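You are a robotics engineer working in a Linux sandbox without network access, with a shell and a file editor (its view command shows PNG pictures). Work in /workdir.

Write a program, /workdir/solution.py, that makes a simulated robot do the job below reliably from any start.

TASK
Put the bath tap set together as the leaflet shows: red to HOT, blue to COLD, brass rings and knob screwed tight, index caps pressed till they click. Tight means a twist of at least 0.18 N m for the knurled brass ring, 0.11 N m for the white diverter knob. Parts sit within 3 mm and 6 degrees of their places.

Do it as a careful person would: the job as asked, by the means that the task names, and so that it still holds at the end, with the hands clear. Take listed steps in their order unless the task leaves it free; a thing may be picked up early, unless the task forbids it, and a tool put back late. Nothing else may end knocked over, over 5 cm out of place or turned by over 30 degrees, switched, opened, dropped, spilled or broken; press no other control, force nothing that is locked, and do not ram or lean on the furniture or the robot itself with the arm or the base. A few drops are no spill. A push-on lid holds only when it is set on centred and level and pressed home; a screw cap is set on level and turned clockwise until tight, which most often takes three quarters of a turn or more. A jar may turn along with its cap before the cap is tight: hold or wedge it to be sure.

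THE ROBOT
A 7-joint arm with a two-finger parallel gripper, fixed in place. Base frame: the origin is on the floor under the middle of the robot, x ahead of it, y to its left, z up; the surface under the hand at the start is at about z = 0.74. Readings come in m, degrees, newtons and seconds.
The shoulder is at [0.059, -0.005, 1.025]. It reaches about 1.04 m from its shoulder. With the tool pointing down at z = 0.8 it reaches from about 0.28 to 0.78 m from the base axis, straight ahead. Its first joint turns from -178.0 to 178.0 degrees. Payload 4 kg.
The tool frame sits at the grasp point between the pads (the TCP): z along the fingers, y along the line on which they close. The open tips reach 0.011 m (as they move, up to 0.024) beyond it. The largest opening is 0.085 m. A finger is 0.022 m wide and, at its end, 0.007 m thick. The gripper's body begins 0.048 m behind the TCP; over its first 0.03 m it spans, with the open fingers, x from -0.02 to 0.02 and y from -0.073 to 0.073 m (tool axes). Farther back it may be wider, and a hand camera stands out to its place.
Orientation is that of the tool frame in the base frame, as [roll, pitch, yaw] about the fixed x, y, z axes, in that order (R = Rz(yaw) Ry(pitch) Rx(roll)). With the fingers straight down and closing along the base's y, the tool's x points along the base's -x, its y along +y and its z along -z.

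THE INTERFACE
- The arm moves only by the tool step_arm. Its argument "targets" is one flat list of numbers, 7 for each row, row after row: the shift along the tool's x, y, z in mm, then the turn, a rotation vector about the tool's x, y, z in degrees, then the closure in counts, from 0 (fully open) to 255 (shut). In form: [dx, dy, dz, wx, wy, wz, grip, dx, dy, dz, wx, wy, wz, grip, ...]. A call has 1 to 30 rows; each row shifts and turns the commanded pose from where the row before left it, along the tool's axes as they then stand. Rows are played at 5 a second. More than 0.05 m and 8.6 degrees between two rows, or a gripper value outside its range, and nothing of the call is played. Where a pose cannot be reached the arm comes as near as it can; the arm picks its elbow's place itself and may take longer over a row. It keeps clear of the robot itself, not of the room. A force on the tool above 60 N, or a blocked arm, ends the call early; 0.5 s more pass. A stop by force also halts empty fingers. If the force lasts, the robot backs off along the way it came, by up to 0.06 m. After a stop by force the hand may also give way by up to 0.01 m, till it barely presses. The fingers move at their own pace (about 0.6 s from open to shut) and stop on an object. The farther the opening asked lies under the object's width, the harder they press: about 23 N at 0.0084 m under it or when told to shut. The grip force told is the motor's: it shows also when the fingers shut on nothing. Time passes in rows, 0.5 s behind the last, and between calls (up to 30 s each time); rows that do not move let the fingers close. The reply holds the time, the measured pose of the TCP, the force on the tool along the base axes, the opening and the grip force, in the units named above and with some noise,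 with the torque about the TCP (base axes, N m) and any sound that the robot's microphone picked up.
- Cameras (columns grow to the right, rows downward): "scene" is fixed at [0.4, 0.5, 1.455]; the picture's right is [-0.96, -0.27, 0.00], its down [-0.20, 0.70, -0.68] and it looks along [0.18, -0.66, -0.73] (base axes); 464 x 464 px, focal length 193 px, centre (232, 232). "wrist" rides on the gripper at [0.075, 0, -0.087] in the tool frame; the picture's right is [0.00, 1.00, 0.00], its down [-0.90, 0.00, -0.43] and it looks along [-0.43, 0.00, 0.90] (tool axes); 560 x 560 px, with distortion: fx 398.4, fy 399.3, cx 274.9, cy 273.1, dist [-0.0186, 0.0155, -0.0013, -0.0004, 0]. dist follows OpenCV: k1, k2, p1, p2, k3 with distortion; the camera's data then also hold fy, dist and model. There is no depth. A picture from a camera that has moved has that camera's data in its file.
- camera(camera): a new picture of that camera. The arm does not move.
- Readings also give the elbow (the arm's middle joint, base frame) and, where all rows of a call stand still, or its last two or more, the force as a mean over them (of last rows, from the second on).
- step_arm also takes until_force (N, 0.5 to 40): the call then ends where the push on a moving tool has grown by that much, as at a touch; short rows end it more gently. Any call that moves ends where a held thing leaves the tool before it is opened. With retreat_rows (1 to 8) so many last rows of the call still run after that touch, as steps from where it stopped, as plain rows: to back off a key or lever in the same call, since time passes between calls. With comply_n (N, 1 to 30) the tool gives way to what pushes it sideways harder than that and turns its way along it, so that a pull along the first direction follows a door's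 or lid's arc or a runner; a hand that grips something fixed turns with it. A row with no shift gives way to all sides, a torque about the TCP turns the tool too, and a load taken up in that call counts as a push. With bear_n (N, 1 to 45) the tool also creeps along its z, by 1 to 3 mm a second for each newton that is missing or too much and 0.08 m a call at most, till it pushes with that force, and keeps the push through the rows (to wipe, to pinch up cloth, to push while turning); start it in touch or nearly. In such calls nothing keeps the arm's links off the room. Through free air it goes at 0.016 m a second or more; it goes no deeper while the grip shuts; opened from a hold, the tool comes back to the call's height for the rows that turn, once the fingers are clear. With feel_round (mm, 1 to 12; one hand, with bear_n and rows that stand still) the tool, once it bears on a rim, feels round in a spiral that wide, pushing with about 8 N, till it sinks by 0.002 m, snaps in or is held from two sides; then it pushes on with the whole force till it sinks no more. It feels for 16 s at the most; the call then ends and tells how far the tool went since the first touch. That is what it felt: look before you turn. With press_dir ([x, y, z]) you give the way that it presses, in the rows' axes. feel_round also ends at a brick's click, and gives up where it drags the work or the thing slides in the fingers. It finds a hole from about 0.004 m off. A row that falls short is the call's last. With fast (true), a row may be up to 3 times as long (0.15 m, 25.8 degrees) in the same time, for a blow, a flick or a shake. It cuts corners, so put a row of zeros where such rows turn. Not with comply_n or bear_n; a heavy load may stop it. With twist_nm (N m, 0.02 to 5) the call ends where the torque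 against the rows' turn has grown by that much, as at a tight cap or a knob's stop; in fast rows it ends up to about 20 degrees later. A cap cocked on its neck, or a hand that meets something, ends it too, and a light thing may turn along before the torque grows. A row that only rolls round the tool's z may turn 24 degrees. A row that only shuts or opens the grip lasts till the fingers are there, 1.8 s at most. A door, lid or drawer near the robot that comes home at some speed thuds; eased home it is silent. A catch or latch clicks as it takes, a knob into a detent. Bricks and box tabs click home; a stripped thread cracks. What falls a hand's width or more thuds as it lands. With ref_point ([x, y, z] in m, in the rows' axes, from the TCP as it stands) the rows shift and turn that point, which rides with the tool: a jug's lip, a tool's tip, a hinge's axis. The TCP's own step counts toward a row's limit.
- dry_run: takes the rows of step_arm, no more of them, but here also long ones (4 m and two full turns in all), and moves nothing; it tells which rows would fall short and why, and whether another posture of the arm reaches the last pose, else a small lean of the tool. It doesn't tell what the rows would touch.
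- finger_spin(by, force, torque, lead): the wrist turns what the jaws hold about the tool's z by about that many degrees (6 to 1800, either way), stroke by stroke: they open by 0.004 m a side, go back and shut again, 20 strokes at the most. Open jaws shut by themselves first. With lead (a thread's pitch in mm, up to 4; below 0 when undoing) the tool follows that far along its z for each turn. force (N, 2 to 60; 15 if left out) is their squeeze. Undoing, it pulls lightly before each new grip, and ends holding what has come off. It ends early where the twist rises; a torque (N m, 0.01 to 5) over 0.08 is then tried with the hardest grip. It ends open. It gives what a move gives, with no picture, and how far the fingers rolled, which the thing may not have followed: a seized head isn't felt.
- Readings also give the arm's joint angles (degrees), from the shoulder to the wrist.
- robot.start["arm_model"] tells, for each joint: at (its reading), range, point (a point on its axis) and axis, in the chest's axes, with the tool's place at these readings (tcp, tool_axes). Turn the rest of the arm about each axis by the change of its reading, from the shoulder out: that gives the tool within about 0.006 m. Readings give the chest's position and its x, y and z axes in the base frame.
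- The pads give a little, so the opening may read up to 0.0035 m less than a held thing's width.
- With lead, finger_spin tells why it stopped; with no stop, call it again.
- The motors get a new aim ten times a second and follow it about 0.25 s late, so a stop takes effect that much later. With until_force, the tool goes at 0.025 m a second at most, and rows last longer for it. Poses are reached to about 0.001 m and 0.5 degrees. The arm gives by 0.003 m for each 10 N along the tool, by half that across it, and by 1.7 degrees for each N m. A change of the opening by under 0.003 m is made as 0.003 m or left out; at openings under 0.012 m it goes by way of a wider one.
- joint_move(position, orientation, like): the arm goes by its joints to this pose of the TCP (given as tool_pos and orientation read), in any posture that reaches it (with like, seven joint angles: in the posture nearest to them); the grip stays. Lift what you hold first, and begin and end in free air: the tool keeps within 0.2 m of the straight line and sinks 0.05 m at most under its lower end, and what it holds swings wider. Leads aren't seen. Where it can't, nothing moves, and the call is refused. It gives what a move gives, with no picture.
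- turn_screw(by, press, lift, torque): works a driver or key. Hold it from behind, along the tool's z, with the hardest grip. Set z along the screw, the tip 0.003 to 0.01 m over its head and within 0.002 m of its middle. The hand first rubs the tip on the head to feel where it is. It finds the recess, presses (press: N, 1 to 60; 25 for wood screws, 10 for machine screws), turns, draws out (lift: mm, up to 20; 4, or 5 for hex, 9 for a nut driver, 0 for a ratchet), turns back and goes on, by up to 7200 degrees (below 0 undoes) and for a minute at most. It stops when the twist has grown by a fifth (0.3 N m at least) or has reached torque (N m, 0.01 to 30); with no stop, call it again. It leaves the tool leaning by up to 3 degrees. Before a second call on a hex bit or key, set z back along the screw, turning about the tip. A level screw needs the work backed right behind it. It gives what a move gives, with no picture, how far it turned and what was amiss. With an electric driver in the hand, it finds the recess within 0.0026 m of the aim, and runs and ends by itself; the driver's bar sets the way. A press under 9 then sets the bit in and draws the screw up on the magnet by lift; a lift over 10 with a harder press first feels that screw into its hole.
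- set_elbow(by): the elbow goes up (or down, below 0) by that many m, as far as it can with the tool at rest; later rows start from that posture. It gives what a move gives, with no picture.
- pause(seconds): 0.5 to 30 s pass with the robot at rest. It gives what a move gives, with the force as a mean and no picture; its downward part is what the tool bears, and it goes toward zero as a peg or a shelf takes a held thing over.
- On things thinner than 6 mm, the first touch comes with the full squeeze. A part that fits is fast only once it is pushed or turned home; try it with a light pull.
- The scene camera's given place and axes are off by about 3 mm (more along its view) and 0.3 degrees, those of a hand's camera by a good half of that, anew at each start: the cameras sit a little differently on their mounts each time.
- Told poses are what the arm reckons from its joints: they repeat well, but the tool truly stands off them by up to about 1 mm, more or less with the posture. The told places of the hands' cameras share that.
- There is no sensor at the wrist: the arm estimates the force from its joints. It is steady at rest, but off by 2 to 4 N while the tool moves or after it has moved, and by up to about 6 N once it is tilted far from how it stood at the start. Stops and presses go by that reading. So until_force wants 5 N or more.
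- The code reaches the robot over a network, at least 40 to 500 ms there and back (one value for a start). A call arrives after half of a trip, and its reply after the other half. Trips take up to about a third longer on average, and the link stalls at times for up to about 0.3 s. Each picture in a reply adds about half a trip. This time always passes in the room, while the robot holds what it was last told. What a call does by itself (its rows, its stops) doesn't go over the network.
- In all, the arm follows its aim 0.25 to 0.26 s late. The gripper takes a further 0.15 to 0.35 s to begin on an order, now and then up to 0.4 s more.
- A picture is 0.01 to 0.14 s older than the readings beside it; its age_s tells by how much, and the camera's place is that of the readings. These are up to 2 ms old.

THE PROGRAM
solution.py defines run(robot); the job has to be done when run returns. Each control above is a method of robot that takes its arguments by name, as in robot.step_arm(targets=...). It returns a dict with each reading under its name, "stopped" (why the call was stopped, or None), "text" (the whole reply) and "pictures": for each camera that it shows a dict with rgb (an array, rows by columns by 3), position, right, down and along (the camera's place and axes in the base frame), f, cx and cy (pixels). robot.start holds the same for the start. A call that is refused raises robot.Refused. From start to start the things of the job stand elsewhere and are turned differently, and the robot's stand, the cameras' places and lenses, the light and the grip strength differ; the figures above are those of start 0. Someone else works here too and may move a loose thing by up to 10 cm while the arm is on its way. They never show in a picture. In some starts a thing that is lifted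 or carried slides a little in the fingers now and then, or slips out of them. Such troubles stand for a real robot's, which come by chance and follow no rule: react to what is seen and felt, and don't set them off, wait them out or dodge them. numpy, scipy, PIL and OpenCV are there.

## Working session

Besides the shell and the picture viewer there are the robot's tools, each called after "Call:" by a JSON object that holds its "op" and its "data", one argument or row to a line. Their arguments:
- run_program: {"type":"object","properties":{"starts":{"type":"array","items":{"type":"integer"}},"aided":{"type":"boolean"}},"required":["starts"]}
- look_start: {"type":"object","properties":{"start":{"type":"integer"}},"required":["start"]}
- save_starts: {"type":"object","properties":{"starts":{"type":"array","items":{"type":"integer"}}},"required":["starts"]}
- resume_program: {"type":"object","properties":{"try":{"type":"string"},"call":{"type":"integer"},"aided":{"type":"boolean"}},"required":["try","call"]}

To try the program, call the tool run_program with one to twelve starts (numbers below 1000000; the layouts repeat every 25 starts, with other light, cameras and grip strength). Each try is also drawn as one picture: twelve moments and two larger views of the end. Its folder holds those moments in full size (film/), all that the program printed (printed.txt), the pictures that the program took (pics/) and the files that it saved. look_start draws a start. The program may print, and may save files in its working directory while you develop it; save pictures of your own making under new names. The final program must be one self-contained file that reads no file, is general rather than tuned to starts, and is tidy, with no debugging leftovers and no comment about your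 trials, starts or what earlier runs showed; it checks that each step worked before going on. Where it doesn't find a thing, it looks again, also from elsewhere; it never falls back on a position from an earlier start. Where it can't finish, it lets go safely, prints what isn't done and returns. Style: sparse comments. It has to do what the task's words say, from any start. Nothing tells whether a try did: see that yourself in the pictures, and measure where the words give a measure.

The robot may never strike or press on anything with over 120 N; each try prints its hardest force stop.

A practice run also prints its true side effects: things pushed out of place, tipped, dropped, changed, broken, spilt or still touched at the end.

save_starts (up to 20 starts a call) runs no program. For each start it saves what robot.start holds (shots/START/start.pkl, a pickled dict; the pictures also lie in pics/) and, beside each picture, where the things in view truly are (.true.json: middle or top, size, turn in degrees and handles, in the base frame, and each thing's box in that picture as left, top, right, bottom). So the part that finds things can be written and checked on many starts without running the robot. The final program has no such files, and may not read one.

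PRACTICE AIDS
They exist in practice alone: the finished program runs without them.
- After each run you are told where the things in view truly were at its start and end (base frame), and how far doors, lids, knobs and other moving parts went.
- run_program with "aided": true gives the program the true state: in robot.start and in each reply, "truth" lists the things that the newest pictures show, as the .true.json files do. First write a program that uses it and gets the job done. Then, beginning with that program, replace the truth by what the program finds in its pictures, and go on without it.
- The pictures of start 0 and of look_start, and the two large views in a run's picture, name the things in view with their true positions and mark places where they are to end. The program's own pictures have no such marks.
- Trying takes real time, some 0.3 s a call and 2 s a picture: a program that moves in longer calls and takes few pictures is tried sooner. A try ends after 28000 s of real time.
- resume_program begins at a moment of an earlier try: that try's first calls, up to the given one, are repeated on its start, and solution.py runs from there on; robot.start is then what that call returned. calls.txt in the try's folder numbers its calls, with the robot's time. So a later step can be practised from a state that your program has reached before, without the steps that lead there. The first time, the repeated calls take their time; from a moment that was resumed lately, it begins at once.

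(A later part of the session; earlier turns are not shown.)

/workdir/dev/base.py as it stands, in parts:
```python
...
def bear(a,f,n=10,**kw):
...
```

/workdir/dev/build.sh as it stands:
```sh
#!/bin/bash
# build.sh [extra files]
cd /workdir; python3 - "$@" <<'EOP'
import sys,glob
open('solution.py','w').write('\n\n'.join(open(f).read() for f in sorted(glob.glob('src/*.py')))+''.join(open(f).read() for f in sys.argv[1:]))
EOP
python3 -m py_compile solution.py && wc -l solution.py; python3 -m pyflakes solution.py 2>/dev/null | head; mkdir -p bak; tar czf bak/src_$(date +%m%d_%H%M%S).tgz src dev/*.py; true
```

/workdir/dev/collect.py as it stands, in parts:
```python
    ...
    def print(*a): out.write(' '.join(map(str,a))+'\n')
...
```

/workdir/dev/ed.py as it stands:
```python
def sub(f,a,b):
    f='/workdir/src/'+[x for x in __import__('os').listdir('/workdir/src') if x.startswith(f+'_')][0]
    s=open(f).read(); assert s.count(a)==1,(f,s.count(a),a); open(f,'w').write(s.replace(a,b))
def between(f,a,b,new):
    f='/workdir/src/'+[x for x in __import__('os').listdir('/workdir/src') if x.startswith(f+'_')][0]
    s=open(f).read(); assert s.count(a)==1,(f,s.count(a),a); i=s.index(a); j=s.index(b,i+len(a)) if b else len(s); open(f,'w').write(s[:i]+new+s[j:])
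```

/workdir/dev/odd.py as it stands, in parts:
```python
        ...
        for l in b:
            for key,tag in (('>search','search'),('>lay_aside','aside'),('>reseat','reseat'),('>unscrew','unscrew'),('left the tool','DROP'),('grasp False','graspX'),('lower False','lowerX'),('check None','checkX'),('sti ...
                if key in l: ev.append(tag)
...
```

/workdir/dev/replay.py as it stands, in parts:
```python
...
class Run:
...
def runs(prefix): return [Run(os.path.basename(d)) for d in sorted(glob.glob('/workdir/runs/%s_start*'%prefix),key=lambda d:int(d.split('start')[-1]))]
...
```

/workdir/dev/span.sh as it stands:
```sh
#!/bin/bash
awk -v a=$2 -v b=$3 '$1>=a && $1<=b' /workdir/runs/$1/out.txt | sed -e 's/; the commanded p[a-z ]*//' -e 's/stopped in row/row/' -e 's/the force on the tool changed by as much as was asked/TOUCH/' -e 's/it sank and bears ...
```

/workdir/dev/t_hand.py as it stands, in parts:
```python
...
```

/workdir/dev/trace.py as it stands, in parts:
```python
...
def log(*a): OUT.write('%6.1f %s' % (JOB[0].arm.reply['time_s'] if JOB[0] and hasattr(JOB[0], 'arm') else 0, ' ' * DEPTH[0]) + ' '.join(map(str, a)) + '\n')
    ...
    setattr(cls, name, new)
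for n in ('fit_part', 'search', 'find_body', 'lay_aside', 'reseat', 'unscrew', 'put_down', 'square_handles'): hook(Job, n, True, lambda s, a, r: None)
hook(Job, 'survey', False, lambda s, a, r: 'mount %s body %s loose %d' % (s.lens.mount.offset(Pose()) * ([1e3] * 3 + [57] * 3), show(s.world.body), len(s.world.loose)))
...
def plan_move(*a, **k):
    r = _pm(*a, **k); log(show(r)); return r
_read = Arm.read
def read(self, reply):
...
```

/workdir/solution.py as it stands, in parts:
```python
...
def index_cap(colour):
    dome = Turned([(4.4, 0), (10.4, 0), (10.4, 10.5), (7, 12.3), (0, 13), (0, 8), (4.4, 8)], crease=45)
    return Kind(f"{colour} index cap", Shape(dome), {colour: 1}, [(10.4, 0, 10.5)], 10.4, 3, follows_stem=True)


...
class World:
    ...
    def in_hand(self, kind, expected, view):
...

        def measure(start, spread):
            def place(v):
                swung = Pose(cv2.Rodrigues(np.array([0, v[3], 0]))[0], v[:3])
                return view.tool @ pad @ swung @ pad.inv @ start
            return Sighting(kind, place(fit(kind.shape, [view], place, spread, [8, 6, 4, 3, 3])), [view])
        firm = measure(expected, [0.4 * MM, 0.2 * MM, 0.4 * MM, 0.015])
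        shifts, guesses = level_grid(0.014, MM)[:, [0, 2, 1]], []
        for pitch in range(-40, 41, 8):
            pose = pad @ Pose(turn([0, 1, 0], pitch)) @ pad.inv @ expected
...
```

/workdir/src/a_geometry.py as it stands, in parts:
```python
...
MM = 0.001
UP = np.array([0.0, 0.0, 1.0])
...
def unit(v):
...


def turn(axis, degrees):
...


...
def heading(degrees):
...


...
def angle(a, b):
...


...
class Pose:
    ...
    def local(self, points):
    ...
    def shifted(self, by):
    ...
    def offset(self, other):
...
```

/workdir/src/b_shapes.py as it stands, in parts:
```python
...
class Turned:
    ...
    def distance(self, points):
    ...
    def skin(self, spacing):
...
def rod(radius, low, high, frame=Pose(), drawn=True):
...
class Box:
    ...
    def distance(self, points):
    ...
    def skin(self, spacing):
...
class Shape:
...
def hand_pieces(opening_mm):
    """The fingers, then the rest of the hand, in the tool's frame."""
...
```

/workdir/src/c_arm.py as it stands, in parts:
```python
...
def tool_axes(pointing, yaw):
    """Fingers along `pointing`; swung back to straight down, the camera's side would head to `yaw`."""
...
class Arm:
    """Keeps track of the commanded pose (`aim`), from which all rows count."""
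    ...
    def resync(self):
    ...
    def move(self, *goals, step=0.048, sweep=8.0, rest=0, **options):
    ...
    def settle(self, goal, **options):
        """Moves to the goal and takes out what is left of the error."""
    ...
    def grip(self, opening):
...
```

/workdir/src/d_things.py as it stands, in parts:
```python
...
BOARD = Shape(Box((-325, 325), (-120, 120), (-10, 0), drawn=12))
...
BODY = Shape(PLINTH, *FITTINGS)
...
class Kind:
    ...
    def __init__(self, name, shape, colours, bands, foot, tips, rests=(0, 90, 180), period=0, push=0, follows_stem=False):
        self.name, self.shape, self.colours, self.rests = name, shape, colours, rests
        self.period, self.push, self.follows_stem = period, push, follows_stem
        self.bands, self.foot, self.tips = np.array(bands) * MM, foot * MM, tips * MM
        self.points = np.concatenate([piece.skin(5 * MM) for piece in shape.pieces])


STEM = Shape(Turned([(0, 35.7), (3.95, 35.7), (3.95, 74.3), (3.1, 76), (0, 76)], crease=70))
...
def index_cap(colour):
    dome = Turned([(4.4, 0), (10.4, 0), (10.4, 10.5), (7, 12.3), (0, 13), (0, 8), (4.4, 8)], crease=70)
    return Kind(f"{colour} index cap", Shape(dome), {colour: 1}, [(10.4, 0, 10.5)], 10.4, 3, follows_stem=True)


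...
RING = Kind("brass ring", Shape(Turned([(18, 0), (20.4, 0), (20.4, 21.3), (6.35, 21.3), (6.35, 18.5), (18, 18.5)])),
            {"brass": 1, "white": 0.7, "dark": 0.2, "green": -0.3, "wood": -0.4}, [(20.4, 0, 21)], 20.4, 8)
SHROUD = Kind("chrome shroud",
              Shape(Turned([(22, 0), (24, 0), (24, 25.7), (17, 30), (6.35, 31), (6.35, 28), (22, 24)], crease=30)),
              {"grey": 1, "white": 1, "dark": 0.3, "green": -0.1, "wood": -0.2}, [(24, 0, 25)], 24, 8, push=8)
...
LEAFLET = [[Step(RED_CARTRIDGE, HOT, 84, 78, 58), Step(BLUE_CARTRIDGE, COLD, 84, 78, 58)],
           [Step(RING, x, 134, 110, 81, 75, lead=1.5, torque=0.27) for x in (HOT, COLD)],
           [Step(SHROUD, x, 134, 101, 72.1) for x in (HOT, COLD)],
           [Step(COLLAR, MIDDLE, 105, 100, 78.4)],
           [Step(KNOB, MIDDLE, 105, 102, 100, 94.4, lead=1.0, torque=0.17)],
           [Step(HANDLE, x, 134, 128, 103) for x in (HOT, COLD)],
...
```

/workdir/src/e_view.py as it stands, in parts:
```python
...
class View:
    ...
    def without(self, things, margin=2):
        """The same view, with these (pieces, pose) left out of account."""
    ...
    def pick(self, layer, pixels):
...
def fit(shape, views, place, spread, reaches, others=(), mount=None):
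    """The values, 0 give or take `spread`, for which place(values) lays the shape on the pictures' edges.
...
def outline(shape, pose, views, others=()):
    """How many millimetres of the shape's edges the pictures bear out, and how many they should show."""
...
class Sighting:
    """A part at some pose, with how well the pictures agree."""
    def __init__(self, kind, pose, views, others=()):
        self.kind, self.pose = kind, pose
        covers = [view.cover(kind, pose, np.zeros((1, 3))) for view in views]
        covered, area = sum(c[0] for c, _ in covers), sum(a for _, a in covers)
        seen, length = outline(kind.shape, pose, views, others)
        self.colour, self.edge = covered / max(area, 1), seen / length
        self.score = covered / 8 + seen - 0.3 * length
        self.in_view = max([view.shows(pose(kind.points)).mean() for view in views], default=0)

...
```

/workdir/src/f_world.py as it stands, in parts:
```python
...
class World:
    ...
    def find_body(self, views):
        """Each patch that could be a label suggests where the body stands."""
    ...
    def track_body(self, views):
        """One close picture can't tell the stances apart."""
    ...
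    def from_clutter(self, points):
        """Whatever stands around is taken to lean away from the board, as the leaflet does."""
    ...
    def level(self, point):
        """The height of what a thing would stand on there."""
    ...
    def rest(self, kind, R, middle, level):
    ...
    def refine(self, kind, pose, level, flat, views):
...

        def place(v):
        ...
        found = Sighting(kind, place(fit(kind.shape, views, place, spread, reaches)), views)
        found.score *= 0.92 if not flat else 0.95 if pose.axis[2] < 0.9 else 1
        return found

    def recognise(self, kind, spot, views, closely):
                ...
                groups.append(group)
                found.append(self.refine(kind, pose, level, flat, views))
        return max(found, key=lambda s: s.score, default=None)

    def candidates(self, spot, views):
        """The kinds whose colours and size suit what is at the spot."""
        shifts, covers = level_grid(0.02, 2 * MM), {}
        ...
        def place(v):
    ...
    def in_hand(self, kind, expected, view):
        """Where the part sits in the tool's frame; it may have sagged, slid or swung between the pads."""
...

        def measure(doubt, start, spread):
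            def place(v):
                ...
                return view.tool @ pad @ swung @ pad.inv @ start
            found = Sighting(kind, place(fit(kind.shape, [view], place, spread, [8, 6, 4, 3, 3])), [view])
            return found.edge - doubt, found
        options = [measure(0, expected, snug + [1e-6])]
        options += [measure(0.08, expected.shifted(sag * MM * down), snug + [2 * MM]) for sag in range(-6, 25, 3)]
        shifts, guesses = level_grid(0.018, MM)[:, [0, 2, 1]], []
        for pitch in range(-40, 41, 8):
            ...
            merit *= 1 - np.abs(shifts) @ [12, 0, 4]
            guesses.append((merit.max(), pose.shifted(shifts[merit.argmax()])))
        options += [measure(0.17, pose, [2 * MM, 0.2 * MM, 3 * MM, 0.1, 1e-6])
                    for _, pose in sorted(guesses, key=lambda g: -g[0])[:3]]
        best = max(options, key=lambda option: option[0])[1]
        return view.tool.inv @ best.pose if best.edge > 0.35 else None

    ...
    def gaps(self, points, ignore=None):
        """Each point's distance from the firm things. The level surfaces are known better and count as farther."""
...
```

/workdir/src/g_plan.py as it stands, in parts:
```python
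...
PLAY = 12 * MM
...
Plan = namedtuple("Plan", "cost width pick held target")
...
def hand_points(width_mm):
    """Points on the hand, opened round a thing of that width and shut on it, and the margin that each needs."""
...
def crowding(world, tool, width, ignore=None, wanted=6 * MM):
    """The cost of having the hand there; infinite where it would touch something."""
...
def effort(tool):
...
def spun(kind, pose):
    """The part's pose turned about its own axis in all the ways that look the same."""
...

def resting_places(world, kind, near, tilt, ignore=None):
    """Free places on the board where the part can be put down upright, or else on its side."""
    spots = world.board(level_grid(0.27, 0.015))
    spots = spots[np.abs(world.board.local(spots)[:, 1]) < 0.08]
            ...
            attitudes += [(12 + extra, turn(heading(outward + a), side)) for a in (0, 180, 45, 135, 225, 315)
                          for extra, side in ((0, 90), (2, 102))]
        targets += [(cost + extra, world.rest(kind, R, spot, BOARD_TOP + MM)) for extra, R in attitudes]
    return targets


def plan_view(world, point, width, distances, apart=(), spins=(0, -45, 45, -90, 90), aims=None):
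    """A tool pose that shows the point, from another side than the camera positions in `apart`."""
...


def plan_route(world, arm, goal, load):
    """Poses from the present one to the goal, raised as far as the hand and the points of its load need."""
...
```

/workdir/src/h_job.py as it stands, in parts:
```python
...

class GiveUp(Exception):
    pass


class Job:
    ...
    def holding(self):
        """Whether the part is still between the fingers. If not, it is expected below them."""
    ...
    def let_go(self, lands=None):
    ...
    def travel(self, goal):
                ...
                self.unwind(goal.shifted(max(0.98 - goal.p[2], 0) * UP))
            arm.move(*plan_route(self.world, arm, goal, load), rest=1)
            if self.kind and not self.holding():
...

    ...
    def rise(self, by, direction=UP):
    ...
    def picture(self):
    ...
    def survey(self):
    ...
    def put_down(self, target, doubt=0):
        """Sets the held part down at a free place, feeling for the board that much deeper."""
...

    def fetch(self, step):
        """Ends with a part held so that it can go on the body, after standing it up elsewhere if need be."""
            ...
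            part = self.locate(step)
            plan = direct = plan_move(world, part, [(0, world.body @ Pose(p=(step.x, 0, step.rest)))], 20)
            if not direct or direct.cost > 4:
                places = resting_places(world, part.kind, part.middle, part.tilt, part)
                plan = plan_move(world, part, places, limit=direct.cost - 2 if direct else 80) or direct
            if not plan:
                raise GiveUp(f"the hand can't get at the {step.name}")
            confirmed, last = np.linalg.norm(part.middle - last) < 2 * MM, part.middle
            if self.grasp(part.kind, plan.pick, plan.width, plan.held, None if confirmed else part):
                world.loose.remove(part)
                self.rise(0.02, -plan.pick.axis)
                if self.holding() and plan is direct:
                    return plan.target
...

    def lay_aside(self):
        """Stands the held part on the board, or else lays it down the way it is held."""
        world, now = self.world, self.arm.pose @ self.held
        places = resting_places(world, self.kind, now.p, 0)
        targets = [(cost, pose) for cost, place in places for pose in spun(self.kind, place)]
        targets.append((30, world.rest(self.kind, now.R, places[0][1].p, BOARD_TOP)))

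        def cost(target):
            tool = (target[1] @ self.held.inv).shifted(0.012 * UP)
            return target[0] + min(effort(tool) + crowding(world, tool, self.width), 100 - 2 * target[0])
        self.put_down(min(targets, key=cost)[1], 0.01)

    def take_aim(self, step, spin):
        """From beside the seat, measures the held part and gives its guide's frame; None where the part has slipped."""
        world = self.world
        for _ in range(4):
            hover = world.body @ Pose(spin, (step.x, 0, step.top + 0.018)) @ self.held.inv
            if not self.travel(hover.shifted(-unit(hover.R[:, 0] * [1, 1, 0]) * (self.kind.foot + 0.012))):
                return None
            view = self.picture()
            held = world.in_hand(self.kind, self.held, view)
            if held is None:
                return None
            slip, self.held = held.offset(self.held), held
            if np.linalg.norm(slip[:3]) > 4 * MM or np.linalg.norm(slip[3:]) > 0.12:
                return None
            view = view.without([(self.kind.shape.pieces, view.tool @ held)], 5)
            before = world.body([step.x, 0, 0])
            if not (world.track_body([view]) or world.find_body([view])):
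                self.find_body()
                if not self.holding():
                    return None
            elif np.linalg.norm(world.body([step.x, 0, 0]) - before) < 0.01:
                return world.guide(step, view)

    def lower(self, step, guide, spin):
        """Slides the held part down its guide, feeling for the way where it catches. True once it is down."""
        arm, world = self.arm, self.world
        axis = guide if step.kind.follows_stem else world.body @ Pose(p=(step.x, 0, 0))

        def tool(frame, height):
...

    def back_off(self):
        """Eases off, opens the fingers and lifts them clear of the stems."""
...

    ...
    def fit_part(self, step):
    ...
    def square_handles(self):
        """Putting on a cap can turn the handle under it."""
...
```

View /workdir/v/a.png

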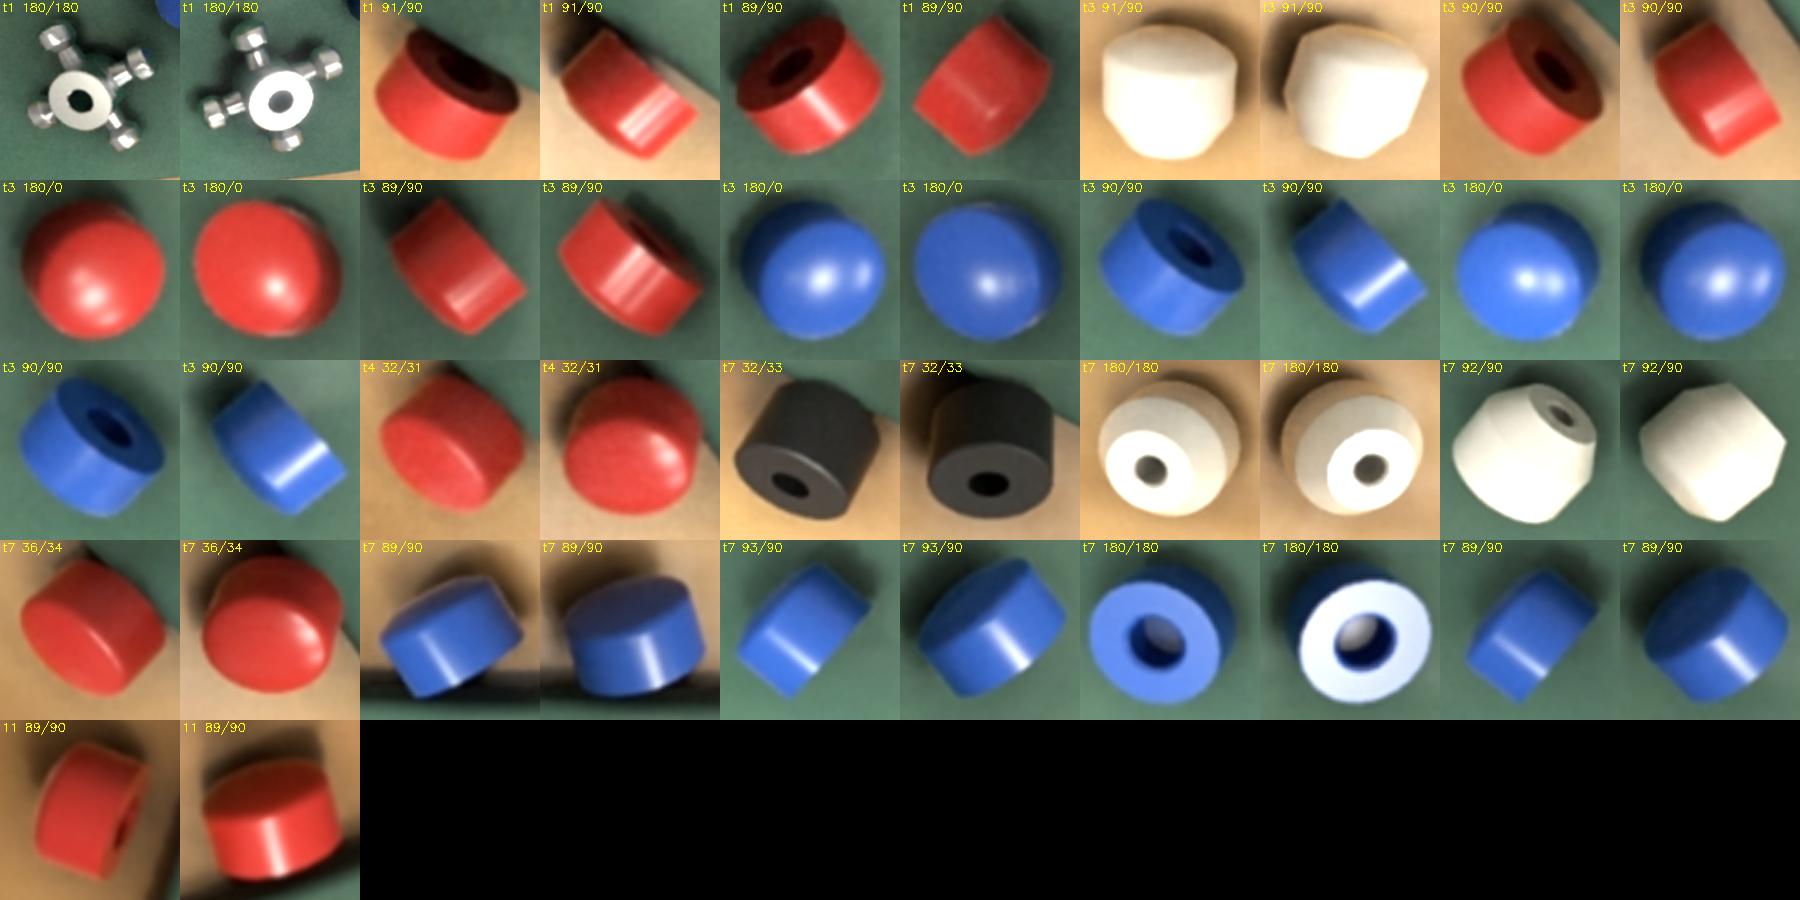

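```bash
cd /workdir && python3 - <<'EOF'
exec(open('dev/ed.py').read())
sub('d','(0, 8), (4.4, 8)], crease=70)','(0, 8), (4.4, 8)], crease=45)')
sub('d','''        self.points = np.concatenate([piece.skin(5 * MM) for piece in shape.pieces])
''','''        self.points = np.concatenate([piece.skin(5 * MM) for piece in shape.pieces])
        self.mouth = Shape(rod(shape.pieces[0].profile[0, 0] / MM or foot, 0, 0.1))
''')
sub('e','''        self.colour, self.edge = covered / max(area, 1), seen / length''','''        self.colour, self.edge, self.length = covered / max(area, 1), seen / length, length''')
sub('f','''        found.score *= 0.92 if''','''        seen, length = outline(kind.mouth, found.pose, views, [(kind.shape, found.pose)])
        found.score += 4 * min(seen - 0.55 * length, 0)
        found.score *= 0.92 if''')
sub('f','''        def measure(doubt, start, spread):''','''        def measure(start, spread):''')
sub('f','''            found = Sighting(kind, place(fit(kind.shape, [view], place, spread, [8, 6, 4, 3, 3])), [view])
            return found.edge - doubt, found
        options = [measure(0, expected, snug + [1e-6])]
        options += [measure(0.08, expected.shifted(sag * MM * down), snug + [2 * MM]) for sag in range(-6, 25, 3)]
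''','''            return Sighting(kind, place(fit(kind.shape, [view], place, spread, [8, 6, 4, 3, 3])), [view])
        firm = measure(expected, snug + [1e-6])
        options = [(0.08, measure(expected.shifted(sag * MM * down), snug + [2 * MM])) for sag in range(-6, 25, 3)]
''')
sub('f','''        options += [measure(0.17, pose, [2 * MM, 0.2 * MM, 3 * MM, 0.1, 1e-6])
                    for _, pose in sorted(guesses, key=lambda g: -g[0])[:3]]
        best = max(options, key=lambda option: option[0])[1]
''','''        options += [(0.17, measure(pose, [2 * MM, 0.2 * MM, 3 * MM, 0.1, 1e-6]))
                    for _, pose in sorted(guesses, key=lambda g: -g[0])[:3]]
        best = max([(0, firm)] + options, key=lambda o: o[1].edge * min(o[1].length / firm.length, 1) - o[0])[1]
''')
EOF
export OMP_NUM_THREADS=1; python3 dev/t_hand.py 018; time python3 dev/t_locate.py 018; dev/span.sh 018_start7 1309 1430 | grep -v ' None$'; dev/span.sh 018_start1 894 1040 | grep -v ' None$'
```

```text
8_start1 1164 red index cap true [ 1.2 -0.1 -0.5] 0 est [ 5.7  0.0 -5.9] -29 e0.97
8_start2 158 brass ring true [-0.3 -0.4  2.5] 0 est [-0.3  0.2  1.2] -1 e0.78
8_start2 1134 blue index cap true [ 0.4 -0.1 -0.7] 1 est [ 4.9  0.2 -6.3] -28 e0.99
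8_start2 1190 blue index cap true [-0.2  0.4 -2.1] 0 est [-1.1 -0.0 -1.1] -1 e0.70
8_start7 64 red cartridge true [-7.4  0.4 15.9] 1 est [-5.0 -0.3 11.5] -0 e0.68
8_start7 119 red cartridge true [-5.7  0.2 10.8] 1 est [-1.9  0.1  2.7] -2 e0.72
8_start7 144 red cartridge true [-6.0  0.1 10.5] 1 est [0.0 0.1 0.2] -0 e0.68
8_start7 170 red cartridge true [-6.1  0.3 10.0] 1 est [-0.1 -0.1  0.1] -1 e0.56
8_start8 1360 blue index cap true [ 0.4  0.4 -0.4] 1 est [ 4.7 -0.1 -5.8] -29 e0.98
red cartridge 13 edge min 0.56 med 0.77 bias [-0.3 -0.1 -0.6 -0.4] sd [2.5 0.4 3.9 0.6]
blue cartridge 9 edge min 0.75 med 0.87 bias [-0.3  0.1 -0.1 -0.5] sd [0.5 0.6 0.4 0.3]
brass ring 18 edge min 0.76 med 0.82 bias [-0.5 -0.2  0.4 -0.5] sd [0.4 0.5 0.6 0.5]
chrome shroud 18 edge min 0.79 med 0.83 bias [ 0.8 -0.1 -1.4 -0.5] sd [0.5 0.5 0.4 0.4]
black collar 9 edge min 0.75 med 0.83 bias [-0.6  0.0  0.5  0.8] sd [0.4 0.4 0.3 0.6]
white knob 14 edge min 0.61 med 0.87 bias [-0.8  0.2  0.1 -0.2] sd [0.5 0.3 0.3 0.2]
cross handle 18 edge min 0.62 med 0.67 bias [-0.1  0.1 -0.2 -1.0] sd [0.4 0.5 0.4 0.5]
red index cap 20 edge min 0.64 med 0.69 bias [-0.4  0.2  0.3 -0.1] sd [1.2 0.4 1.3 6.3]
blue index cap 22 edge min 0.58 med 0.72 bias [-0.5 -0.2  0.6 -0.3] sd [1.5 0.3 1.8 8.1]
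red cartridge 10 edge 0.60 0.82
blue cartridge 9 edge 0.69 0.79
brass ring 24 edge 0.56 0.68
chrome shroud 21 edge 0.56 0.67
black collar 9 edge 0.63 0.85
white knob 17 edge 0.74 0.90
cross handle 26 edge 0.57 0.69
red index cap 27 edge 0.65 0.79
blue index cap 32 edge 0.70 0.82
1309.0 check [-75.0 -0.1 127.9] t1.7 y-0.0 TRUE d [0.8 -0.2 0.0] tilt 0 yaw 17.0
1309.0 >fit_part blue index cap (COLD)
1315.6 locate blue index cap [741.3 -44.2 750.5] tilt 89 c0.78 e0.80 TRUE d [0.7 -0.8 -0.5] tilt 90 yaw 111.0
1315.6 plan c16.1 pitch 100 tip 10.5 lean 19 tilt 90
1325.3 grasp True w 20.7 miss [0.4 -0.3 0.7]
1326.3 >put_down [604.0 -35.5 761.4] t90.0 y119.7
1337.1 locate blue index cap [606.1 -32.4 760.5] tilt 93 c0.86 e0.70 TRUE d [1.9 0.4 0.5] tilt 90 yaw 131.0
1337.1 plan c4.8 pitch 70 tip 4.6 lean 23 tilt 24
1346.2 grasp True w 20.7 miss [-0.1 -0.1 -0.3]
1347.0 >put_down [592.0 -28.0 755.2] t23.8 y131.8
1365.1 locate blue index cap [590.5 -26.9 756.2] tilt 180 c0.44 e0.70 TRUE d [0.5 -0.1 -0.2] tilt 180 yaw -134.0
1365.1 plan c20.4 pitch 130 tip 2.7 lean 50 tilt 90
1379.7 grasp True w 20.7 miss [-0.0 -0.3 -0.5]
1380.4 >put_down [589.1 -34.0 761.4] t90.0 y-162.2
1400.3 locate blue index cap [590.1 -29.4 760.5] tilt 89 c0.96 e0.83 TRUE d [0.9 0.4 0.5] tilt 90 yaw 133.0
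1400.3 plan c5.5 pitch 60 tip 3.5 lean 29 tilt 24
1415.1 grasp True w 20.7 miss [-0.6 0.0 -0.1]
1415.8 >put_down [591.8 -31.5 755.2] t23.8 y-138.2
1429.5 locate blue index cap [590.5 -32.9 756.2] tilt 0 c0.94 e0.86 TRUE d [0.5 -0.1 -0.2] tilt 0 yaw 83.0
1429.5 plan c0.6 pitch 0 tip 1.8 lean 0 tilt 0
 894.1 check [-75.6 -0.2 103.2] t1.5 y-0.1 TRUE d [0.0 -0.6 -0.2] tilt 0 yaw -79.0
 894.1 >fit_part cross handle (COLD)
 900.6 locate cross handle [644.5 70.1 762.0] tilt 0 c0.78 e0.75 TRUE d [0.5 -0.1 -0.0] tilt 0 yaw -34.0
 900.6 plan c0.1 pitch 0 tip 12.0 lean 0 tilt 0
 909.5 grasp True w 58.0 miss [0.0 0.0 -0.1]
 912.9 ! row 9: the held thing left the tool: thud z 933.9 F [-1.2 -1.5 0.4]
 914.1 travel False miss [-0.3 0.2 0.4 0.1 0.2 0.2] j [16.8 45.8 0.0 57.9 -0.1 76.4 -5.3]
 917.6 on_seat None 
 924.1 on_seat None 
 924.1 check None 
 935.3 locate cross handle [509.9 7.7 752.0] tilt 180 c0.58 e0.67 
 935.3 plan c22.4 pitch 150 tip 16.2 lean 30 tilt 102
 950.8 grasp True w 58.0 miss [-0.1 -0.4 0.7]
 951.6 >put_down [579.1 69.1 781.7] t102.0 y124.2
 974.9 locate cross handle [593.5 26.1 762.0] tilt 180 c0.66 e0.64 TRUE d [0.5 -0.1 0.0] tilt 180 yaw -151.0
 974.9 plan c20.3 pitch 130 tip 14.5 lean 50 tilt 90
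 987.9 grasp True w 58.0 miss [0.2 0.6 -0.1]
 988.9 >put_down [581.7 45.5 778.3] t90.0 y-173.7
1012.7 locate cross handle [575.0 24.4 762.0] tilt 0 c0.74 e0.70 TRUE d [0.0 -0.4 -0.0] tilt 0 yaw 163.0
1012.7 plan c0.1 pitch 0 tip 12.0 lean 0 tilt 0
1024.2 grasp True w 58.0 miss [-0.2 -0.0 0.1]
1027.6 in_hand [-0.2 0.0 -0.1 -0.0 -1.3 0.0] TRUE d [0.2 -0.1 -0.1] tilt 0 yaw -169.0
1027.6 guide [663.6 181.8 750.0] t0.4 y-78.6 tip [0.4 0.0]
1034.3 lower True foot [0.1 -0.1 103.1] rest 103.0 F [-2.0 -1.9 7.0]
real	4m9.021s
user	7m16.716s
sys	0m0.602s
```

```bash
cd /workdir && python3 - <<'EOF'
exec(open('dev/ed.py').read())
sub('f','''            guesses.append((merit.max(), pose.shifted(shifts[merit.argmax()])))
        options += [(0.17, measure(pose, [2 * MM, 0.2 * MM, 3 * MM, 0.1, 1e-6]))
                    for _, pose in sorted(guesses, key=lambda g: -g[0])[:3]]''','''            guesses.append((merit.max(), 0.14 + abs(pitch) / 200, pose.shifted(shifts[merit.argmax()])))
        options += [(doubt, measure(pose, [2 * MM, 0.2 * MM, 3 * MM, 0.1, 1e-6]))
                    for _, doubt, pose in sorted(guesses, key=lambda g: -g[0])[:4]]''')
sub('f','''                found.append(self.refine(kind, pose, level, flat, views))
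''','''                found.append(self.refine(kind, pose, level, flat, views))
                if closely and abs(pose.axis[2]) < 0.1 and found[-1].edge > 0.5:
                    turned = self.rest(kind, turn(UP, 180) @ found[-1].pose.R, found[-1].middle, level)
                    found.append(self.refine(kind, turned, level, flat, views))
''')
sub('g','''                          for extra, side in ((0, 90), (2, 102))]''','''                          for extra, side in ((-1, 76), (0, 90), (2, 102)) if side <= 90 or 90 in kind.rests]''')
sub('g','''def resting_places(world, kind, near, tilt, ignore=None):
    """Free places on the board where the part can be put down upright, or else on its side."""
''','''def resting_places(world, kind, pose, ignore=None):
    """Free places on the board where the part can be put down: upright, or else on its side, or else as it lies."""
    near, tilt = pose.p, angle(pose.axis, UP)
''')
sub('g','''        targets += [(cost + extra,''','''        if np.linalg.norm(spot - near) > 0.05:
            attitudes += [(32, turn(UP, a) @ pose.R) for a in range(0, 360, 30 if 20 < tilt < 160 or kind.period else 360)]
        targets += [(cost + extra,''')
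sub('h','resting_places(world, part.kind, part.middle, part.tilt, part)','resting_places(world, part.kind, part.pose, part)')
between('h','    def lay_aside(self','    def back_off','''    def lay_aside(self):
        world, kind = self.world, self.kind
        targets = [(cost, pose) for cost, place in resting_places(world, kind, self.arm.pose @ self.held)
                   for pose in spun(kind, place)]
        targets = sorted([(cost + effort(pose @ self.held.inv), pose) for cost, pose in targets], key=lambda t: t[0])[:30]
        costs = [cost + crowding(world, pose.shifted(0.012 * UP) @ self.held.inv, self.width) for cost, pose in targets]
        self.put_down(targets[np.argmin(costs)][1], 5 * MM)

    def take_aim(self, step, spin):
        """From beside the seat, measures the held part and gives its guide's frame; None where the part sits askew."""
        world = self.world
        for _ in range(4):
            hover = world.body @ Pose(spin, (step.x, 0, step.top + HOVER)) @ self.held.inv
            if not self.travel(hover.shifted(-unit(hover.R[:, 0] * [1, 1, 0]) * (self.kind.foot + 0.01))):
                return None
            view = self.picture()
            held = world.in_hand(self.kind, self.held, view)
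            if held is None:
                return None
            slip, self.held = (view.tool @ held).offset(view.tool @ self.held), held
            if np.linalg.norm(slip[:2]) > 3 * MM or np.linalg.norm(slip[3:]) > 0.12:
                return None
            view = view.without([(self.kind.shape.pieces, view.tool @ held)], 5)
            before = world.body([step.x, 0, 0])
            if not world.track_body([view]):
                self.find_body()
                if not self.holding():
                    return None
            elif np.linalg.norm(world.body([step.x, 0, 0]) - before) < 0.01:
                return world.guide(step, view)

    def lower(self, step, guide, spin):
        """Slides the held part down its guide, feeling for the way where it catches. False if it isn't on."""
        arm, world, clicks = self.arm, self.world, self.arm.clicks
        axis = guide if step.kind.follows_stem else world.body @ Pose(p=(step.x, 0, 0))

        def tool(frame, height):
            return Pose(axis.R @ spin, frame([0, 0, height])) @ self.held.inv

        def height():
            return world.body.local((arm.pose @ self.held).p)[2]

        def down():
            return not self.holding() or arm.clicks > clicks or height() < step.rest + 1.5 * MM
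        arm.move(tool(guide, step.top + HOVER))
        arm.settle(tool(guide, step.top + 5 * MM), step=5 * MM, until_force=7)
        if not self.holding():
            return True
        path = [(step.threaded, tool(guide, step.threaded)), (step.rest + 7 * MM, tool(axis, step.rest + 7 * MM)),
                (step.rest, tool(axis, step.rest - 1.5 * MM))]
        path, stuck, strayed = [(z, pose) for z, pose in path if z <= step.threaded], np.inf, np.zeros(3)
        while True:
            ahead = [pose for z, pose in path if z < height() - 2 * MM] or [path[-1][1]]
            arm.move(*[pose.shifted(strayed) for pose in ahead], step=3 * MM, until_force=7)
            if down():
                break
            if height() > stuck - MM:
                return height() < step.threaded
            stuck = height()
            arm.bear(14, -axis.axis, 4, feel_round=4 if height() > step.threaded else 2)
            arm.resync()
            if self.holding():
                strayed = arm.pose.p - tool(guide if height() > step.rest + 7 * MM else axis, height()).p
            if np.linalg.norm(strayed) > 7 * MM:
                return False
            if down():
                break
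        if self.kind and step.kind.push:
            arm.bear(step.kind.push, -axis.axis, 6)
        return True

    def set_on(self, step, spin):
        """Puts the held part on its seat and lets go, or else lays it aside."""
        for _ in range(2):
            guide = self.holding() and self.take_aim(step, spin)
            if not guide:
                break
            if self.lower(step, guide, spin):
                return self.back_off()
            self.rise(step.top + HOVER - self.world.body.local((self.arm.pose @ self.held).p)[2], self.world.body.axis)
        if self.holding():
            self.lay_aside()

''')
sub('h','''class GiveUp(Exception):''','''HOVER = 24 * MM


class GiveUp(Exception):''')
sub('h','arm.move(*plan_route(self.world, arm, goal, load), rest=1)','arm.move(*plan_route(self.world, arm, goal, load), step=0.02 if self.kind else 0.048, rest=1)')
EOF
cat > dev/t_drop.py <<'EOF'
exec(open('/workdir/dev/replay.py').read())
from multiprocessing import Pool
def one(a):
    name,seed=a; rng=np.random.default_rng(seed); r=Run(name); out=[]
    lf=[t for x in r.shots for t in x['truth'] if 'leaflet' in t['name']]
    for _ in range(N):
        i=rng.choice([i for i in range(len(r.shots)) if r.held(i)]); W=r.world(i); kind=r.held(i)[0]; c=r.shots[i]['tool'][1]
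        while True:
            P=np.r_[c[:2]+rng.normal(0,0.06,2),0.76]; tilt=rng.choice(kind.rests); R=turn(heading(rng.uniform(0,360)),tilt)@turn(UP,rng.uniform(0,90))
            pose=W.rest(kind,R,P,W.level(P)); g=W.gaps(pose(kind.points))
            if g.min()>0 and W.from_clutter(pose(kind.points)).min()>0: break
        part=Sighting(kind,pose,[]); W.loose.append(part); t0=time.time()
        step=[s for ss in LEAFLET for s in ss if s.kind is kind and s not in [f.step for f in W.fitted]][0]
        plan,direct=plan_fetch(W,part,step)
        gap=9
        if plan and lf:
            L=Pose(turn(UP,lf[0]['yaw']),(*lf[0]['centre'][:2],0.74)); q=L.local(plan.pick(hand_points(round(plan.width/MM))[0])); s=np.sign(L.local(W.board.p)[1])
            q=q[(np.abs(q[:,0])<0.21)&(q[:,2]<0.27)]; gap=((q[:,1]*s-0.0965+q[:,2]*0.5)*0.89).min() if len(q) else 9
        out.append((name,kind.name,tilt,W.body.local(part.middle)*1000,np.hypot(*P[:2]),plan and plan.cost,direct,gap*1000,time.time()-t0,W.from_clutter(P)*1000))
    return out
N=int(sys.argv[1])
with Pool(2) as p: res=sum(p.map(one,[(os.path.basename(r.dir),k) for k,r in enumerate(runs('018'))],1),[])
print(len(res),'none',sum(x[5] is None for x in res),'leaflet',sum(x[7]<0 for x in res),'direct',sum(x[6] for x in res),'time max %.1f'%max(x[8] for x in res))
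for x in sorted(res,key=lambda x:x[1][-6:]):
    if x[5] is None or x[7]<0: print(x[0][-7:],x[1],x[2],x[3],'r%.2f'%x[4],x[5] and round(x[5]),'gap %.0f'%min(x[7],99),'cl %.0f'%x[9])
EOF
python3 - <<'EOF'
exec(open('/workdir/dev/ed.py').read())
sub('h','''            plan = direct = plan_move(world, part, [(0, world.body @ Pose(p=(step.x, 0, step.rest)))], 20)
            if not direct or direct.cost > 4:
                places = resting_places(world, part.kind, part.pose, part)
                plan = plan_move(world, part, places, limit=direct.cost - 2 if direct else 80) or direct
''','''            plan, direct = plan_fetch(world, part, step)
''')
sub('h','plan is direct:','direct:')
sub('g','''def plan_view(''','''def plan_fetch(world, part, step):
    """A plan for the part, and whether that leads straight to its seat."""
    plan = direct = plan_move(world, part, [(0, world.body @ Pose(p=(step.x, 0, step.rest)))], 20)
    if not direct or direct.cost > 4:
        places = resting_places(world, part.kind, part.pose, part)
        plan = plan_move(world, part, places, limit=direct.cost - 2 if direct else 90) or direct
    return plan, plan is direct


def plan_view(''')
EOF
export OMP_NUM_THREADS=1; time python3 dev/t_drop.py 20
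```

```text
180 none 44 leaflet 0 direct 109 time max 9.5
_start1 black collar 90 [-34.0 -92.6  10.8] r0.61 None gap 99 cl 206
_start2 black collar 90 [15.0 65.0  0.8] r0.42 None gap 99 cl 260
_start7 black collar 0 [-31.3  23.3  30.0] r0.73 None gap 99 cl 130
_start7 black collar 90 [38.8 42.3 32.7] r0.72 None gap 99 cl 100
_start9 black collar 90 [ 80.2 -65.3   0.9] r0.49 None gap 99 cl 192
_start1 white knob 180 [ 21.9 -65.5  12.5] r0.63 None gap 99 cl 186
_start1 white knob 180 [33.9 38.7 34.5] r0.73 None gap 99 cl 84
_start9 white knob 90 [   8.6 -133.0    3.9] r0.57 None gap 99 cl 242
_start9 white knob 180 [ 18.8 -69.2   2.5] r0.55 None gap 99 cl 248
start11 white knob 90 [-62.7  48.1  35.8] r0.69 None gap 99 cl 116
start11 white knob 90 [-56.9  48.6  35.9] r0.69 None gap 99 cl 116
_start1 blue index cap 90 [ 36.7 -22.6  32.4] r0.67 None gap 99 cl 148
_start1 red index cap 180 [-107.8   65.8    6.1] r0.79 None gap 99 cl 60
_start1 red index cap 180 [-7.2 46.2 28.2] r0.74 None gap 99 cl 76
_start1 red index cap 90 [-93.5  70.7  10.3] r0.79 None gap 99 cl 60
_start1 red index cap 180 [ 19.8 -39.6  28.2] r0.65 None gap 99 cl 154
_start2 red index cap 0 [-36.5  34.6  28.2] r0.48 None gap 99 cl 240
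_start2 red index cap 180 [-26.1  25.4  28.2] r0.47 None gap 99 cl 250
_start2 blue index cap 90 [149.1  17.3   0.4] r0.32 None gap 99 cl 130
_start3 red index cap 0 [-36.9 -49.6  28.2] r0.63 None gap 99 cl 200
_start4 red index cap 180 [-67.8  62.3   6.1] r0.67 None gap 99 cl 240
_start5 red index cap 0 [-44.6  45.6  28.2] r0.71 None gap 99 cl 92
_start7 red index cap 180 [-115.8  120.8   -3.9] r0.85 None gap 99 cl 36
_start7 red index cap 0 [-47.5 -61.1   6.1] r0.66 None gap 99 cl 206
_start8 red index cap 90 [-111.1    5.2   32.3] r0.72 None gap 99 cl 160
_start8 blue index cap 0 [ 25.2 -94.5   6.1] r0.59 None gap 99 cl 240
_start8 red index cap 180 [-31.6 -69.7   6.1] r0.63 None gap 99 cl 220
start11 red index cap 90 [-36.5  22.3  32.4] r0.66 None gap 99 cl 138
start11 red index cap 90 [-44.2  40.2  32.3] r0.68 None gap 99 cl 124
_start1 cross handle 0 [-29.1 -79.3  12.0] r0.63 None gap 99 cl 196
_start2 cross handle 180 [-24.1 -45.3  34.0] r0.50 None gap 99 cl 240
_start3 cross handle 180 [ 22.4 -79.8  12.0] r0.58 None gap 99 cl 228
_start3 cross handle 180 [-29.8 -44.1  34.0] r0.64 None gap 99 cl 190
_start3 cross handle 180 [ 48.3 -78.8  12.0] r0.58 None gap 99 cl 222
_start4 cross handle 0 [-37.5 -81.5  12.0] r0.60 None gap 99 cl 250
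_start4 cross handle 0 [-21.5 -89.4  12.0] r0.61 None gap 99 cl 230
_start4 cross handle 180 [102.0  80.6  12.0] r0.81 None gap 99 cl 90
_start4 cross handle 0 [29.6 44.1 34.0] r0.73 None gap 99 cl 170
_start5 cross handle 180 [-49.0 -81.3  12.0] r0.59 None gap 99 cl 210
_start7 cross handle 0 [-48.3 -87.9  12.0] r0.64 None gap 99 cl 236
_start7 cross handle 0 [ 26.5 -80.8  12.0] r0.61 None gap 99 cl 224
_start8 cross handle 0 [-51.0  81.0  12.0] r0.78 None gap 99 cl 74
_start7 brass ring 90 [-122.3   -5.2   42.3] r0.74 None gap 99 cl 168
_start5 chrome shroud 180 [ 41.6 -47.1  37.5] r0.65 None gap 99 cl 166
real	4m30.296s
user	8m10.451s
sys	0m3.418s
```

```bash
cd /workdir && python3 - <<'EOF'
exec(open('dev/ed.py').read())
sub('g','''def plan_view(''','''def plan_drag(world, part):
    """A tool pose with the shut finger tips on top of the part, and the pull that brings it into the open."""
    skin, pulls = part.pose(part.kind.points), []
    tightest = min(world.gaps(skin, part).min(), 0) - MM
    for pull in [length * heading(a) for length in (0.07, 0.03) for a in range(0, 360, 15)]:
        if all(world.gaps(skin + share * pull, part).min() > tightest for share in np.linspace(0.1, 1, 7)):
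            end = part.middle + pull
            room = min(BODY.distance(world.body.local(end)), world.from_clutter(end) + 0.02)
            off_board = BOARD.distance(world.board.local(end) * [1, 1, 0])
            pulls.append((((np.hypot(*end[:2]) - 0.58) / 0.15) ** 2 + (off_board - room) / 0.012, pull))
    pulls = sorted(pulls, key=lambda option: option[0])[:8]
    tips = np.concatenate([hand_pieces(0)[i].skin(4 * MM) for i in (0, 5)])
    leans = [(0, 0), *product((15, 30, 45, 58), range(0, 360, 30))]
    best = 40, None
    for (lean, way), yaw in product(leans, range(0, 360, 30)):
        R = tool_axes(turn(heading(way), lean) @ -UP, yaw)
        points = tips @ R.T
        lowest = points[points[:, 2] < points[:, 2].min() + MM].mean(0)
        tool = Pose(R, (*(part.middle - lowest)[:2], skin[:, 2].max() - lowest[2]))
        tool = tool.shifted(-part.kind.shape.distance(part.pose.local(tool(tips))).min() * UP)
        cost = effort(tool) + lean / 15
        if pulls and cost + pulls[0][0] < best[0]:
            cost += crowding(world, tool, -PLAY, part) + crowding(world, tool.shifted(-0.03 * tool.axis), -PLAY, part)
        for extra, pull in pulls:
            if cost + extra < best[0]:
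                extra += max(crowding(world, tool.shifted(share * pull), -PLAY, part) for share in (0.25, 0.6, 1))
                best = min(best, (cost + extra, (tool, pull)), key=lambda option: option[0])
    return best[1]


def plan_view(''')
sub('h','''    def fetch(self, step):''','''    def drag(self, part):
        """Draws a part that can't be gripped where it lies into the open, with the finger tips on its top."""
        arm, plan = self.arm, plan_drag(self.world, part)
        if not plan:
            raise GiveUp(f"the hand can't get at the {part.kind.name}")
        tool, pull = plan
        arm.grip(0)
        if self.travel(tool.shifted(-0.045 * tool.axis + 5 * MM * UP)):
            if not arm.move(tool.shifted(5 * MM * UP), step=4 * MM, until_force=6):
                arm.move(tool.shifted(-6 * MM * UP), step=1.5 * MM, until_force=6)
            start = arm.pose.shifted(-2 * MM * UP)
            arm.move(start, start.shifted(pull), step=4 * MM, until_force=25)
            part.pose = part.pose.shifted((arm.pose.p - start.p) * [0.7, 0.7, 0])
            self.rise(0.045, -tool.axis)

    def fetch(self, step):''')
sub('h','''                raise GiveUp(f"the hand can't get at the {step.name}")
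''','''                self.drag(part)
                continue
''')
sub('h','self.rise(0.02, -plan.pick.axis)','self.rise(0.03, -plan.pick.axis)')
s=open('dev/t_drop.py').read()
s=s.replace("        gap=9\n","        gap=9; dr=None if plan else plan_drag(W,part)\n        if dr: plan=Plan(-1,-PLAY,dr[0],None,None); direct=False\n").replace("'leaflet',","'drag',sum(x[5]==-1 for x in res),'leaflet',")
open('dev/t_drop.py','w').write(s)
s=open('dev/trace.py').read()
s=s.replace("'square_handles')","'square_handles', 'drag')")
s=s.replace("_read = Arm.read","""_pd = plan_drag
def plan_drag(*a):
    r = _pd(*a); log('drag plan', r and ('lean %.0f' % angle(r[0].axis, -UP), r[1] * 1000)); return r
_read = Arm.read""")
open('dev/trace.py','w').write(s)
EOF
sed -i "s/('>nudge','nudge')/('>drag','drag'),('CHAOS','chaos')/" dev/odd.py
cat > dev/chaos.py <<'EOF'

# ======== practice only: lets each part go near the body once; no screwing
RNG = [None]; DROPPED = set()
_aim = Job.take_aim
def take_aim(self, step, spin):
    if step not in DROPPED and RNG[0].random() < 0.7:
        DROPPED.add(step)
        hover = self.world.body @ Pose(spin, (step.x, 0, step.top + HOVER)) @ self.held.inv
        hover = hover.shifted(-unit(hover.R[:, 0] * [1, 1, 0]) * (self.kind.foot + 0.01))
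        back = unit((self.arm.pose.p - hover.p) * [1, 1, 0]) * RNG[0].uniform(0, 0.06)
        if self.travel(hover.shifted(back + 0.03 * UP * (step.x == 0))):
            log('CHAOS'); self.let_go(self.world.rest(self.kind, np.eye(3), self.arm.pose.p, self.world.level(self.arm.pose.p)))
        return None
    DROPPED.add(step)
    return _aim(self, step, spin)
Job.take_aim = take_aim
def assemble(self):
    self.survey()
    RNG[0] = np.random.default_rng(int(abs(self.world.body.p[0]) * 1e6))
    skip = SHROUD if RNG[0].random() < 0.35 else RING
    for steps in LEAFLET:
        for step in steps:
            if step.kind is skip or (skip is SHROUD and step.rest > 0.102): continue
            if step.lead: step.lead, step.home = 0, step.rest
            if any(s.x == step.x for s in FAILED): continue
            try: self.fit_part(step); self.done.append(step)
            except GiveUp as e: log('GIVEUP', e); print(e); FAILED.append(step)
    self.square_handles()
FAILED = []
Job.assemble = assemble
EOF
export OMP_NUM_THREADS=1; time python3 dev/t_drop.py 20;  dev/build.sh dev/trace.py dev/chaos.py
```

```text
180 none 7 drag 37 leaflet 0 direct 72 time max 11.2
_start7 black collar 0 [-31.3  23.3  30.0] r0.73 None gap 99 cl 130
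_start9 white knob 90 [   8.6 -133.0    3.9] r0.57 None gap 99 cl 242
_start1 blue index cap 90 [ 36.7 -22.6  32.4] r0.67 None gap 99 cl 148
_start1 red index cap 90 [-93.5  70.7  10.3] r0.79 None gap 99 cl 60
_start1 red index cap 180 [ 19.8 -39.6  28.2] r0.65 None gap 99 cl 154
start11 red index cap 90 [-36.5  22.3  32.4] r0.66 None gap 99 cl 138
start11 red index cap 90 [-44.2  40.2  32.3] r0.68 None gap 99 cl 124
1870 solution.py
real	5m16.451s
user	9m30.596s
sys	0m3.379s
```

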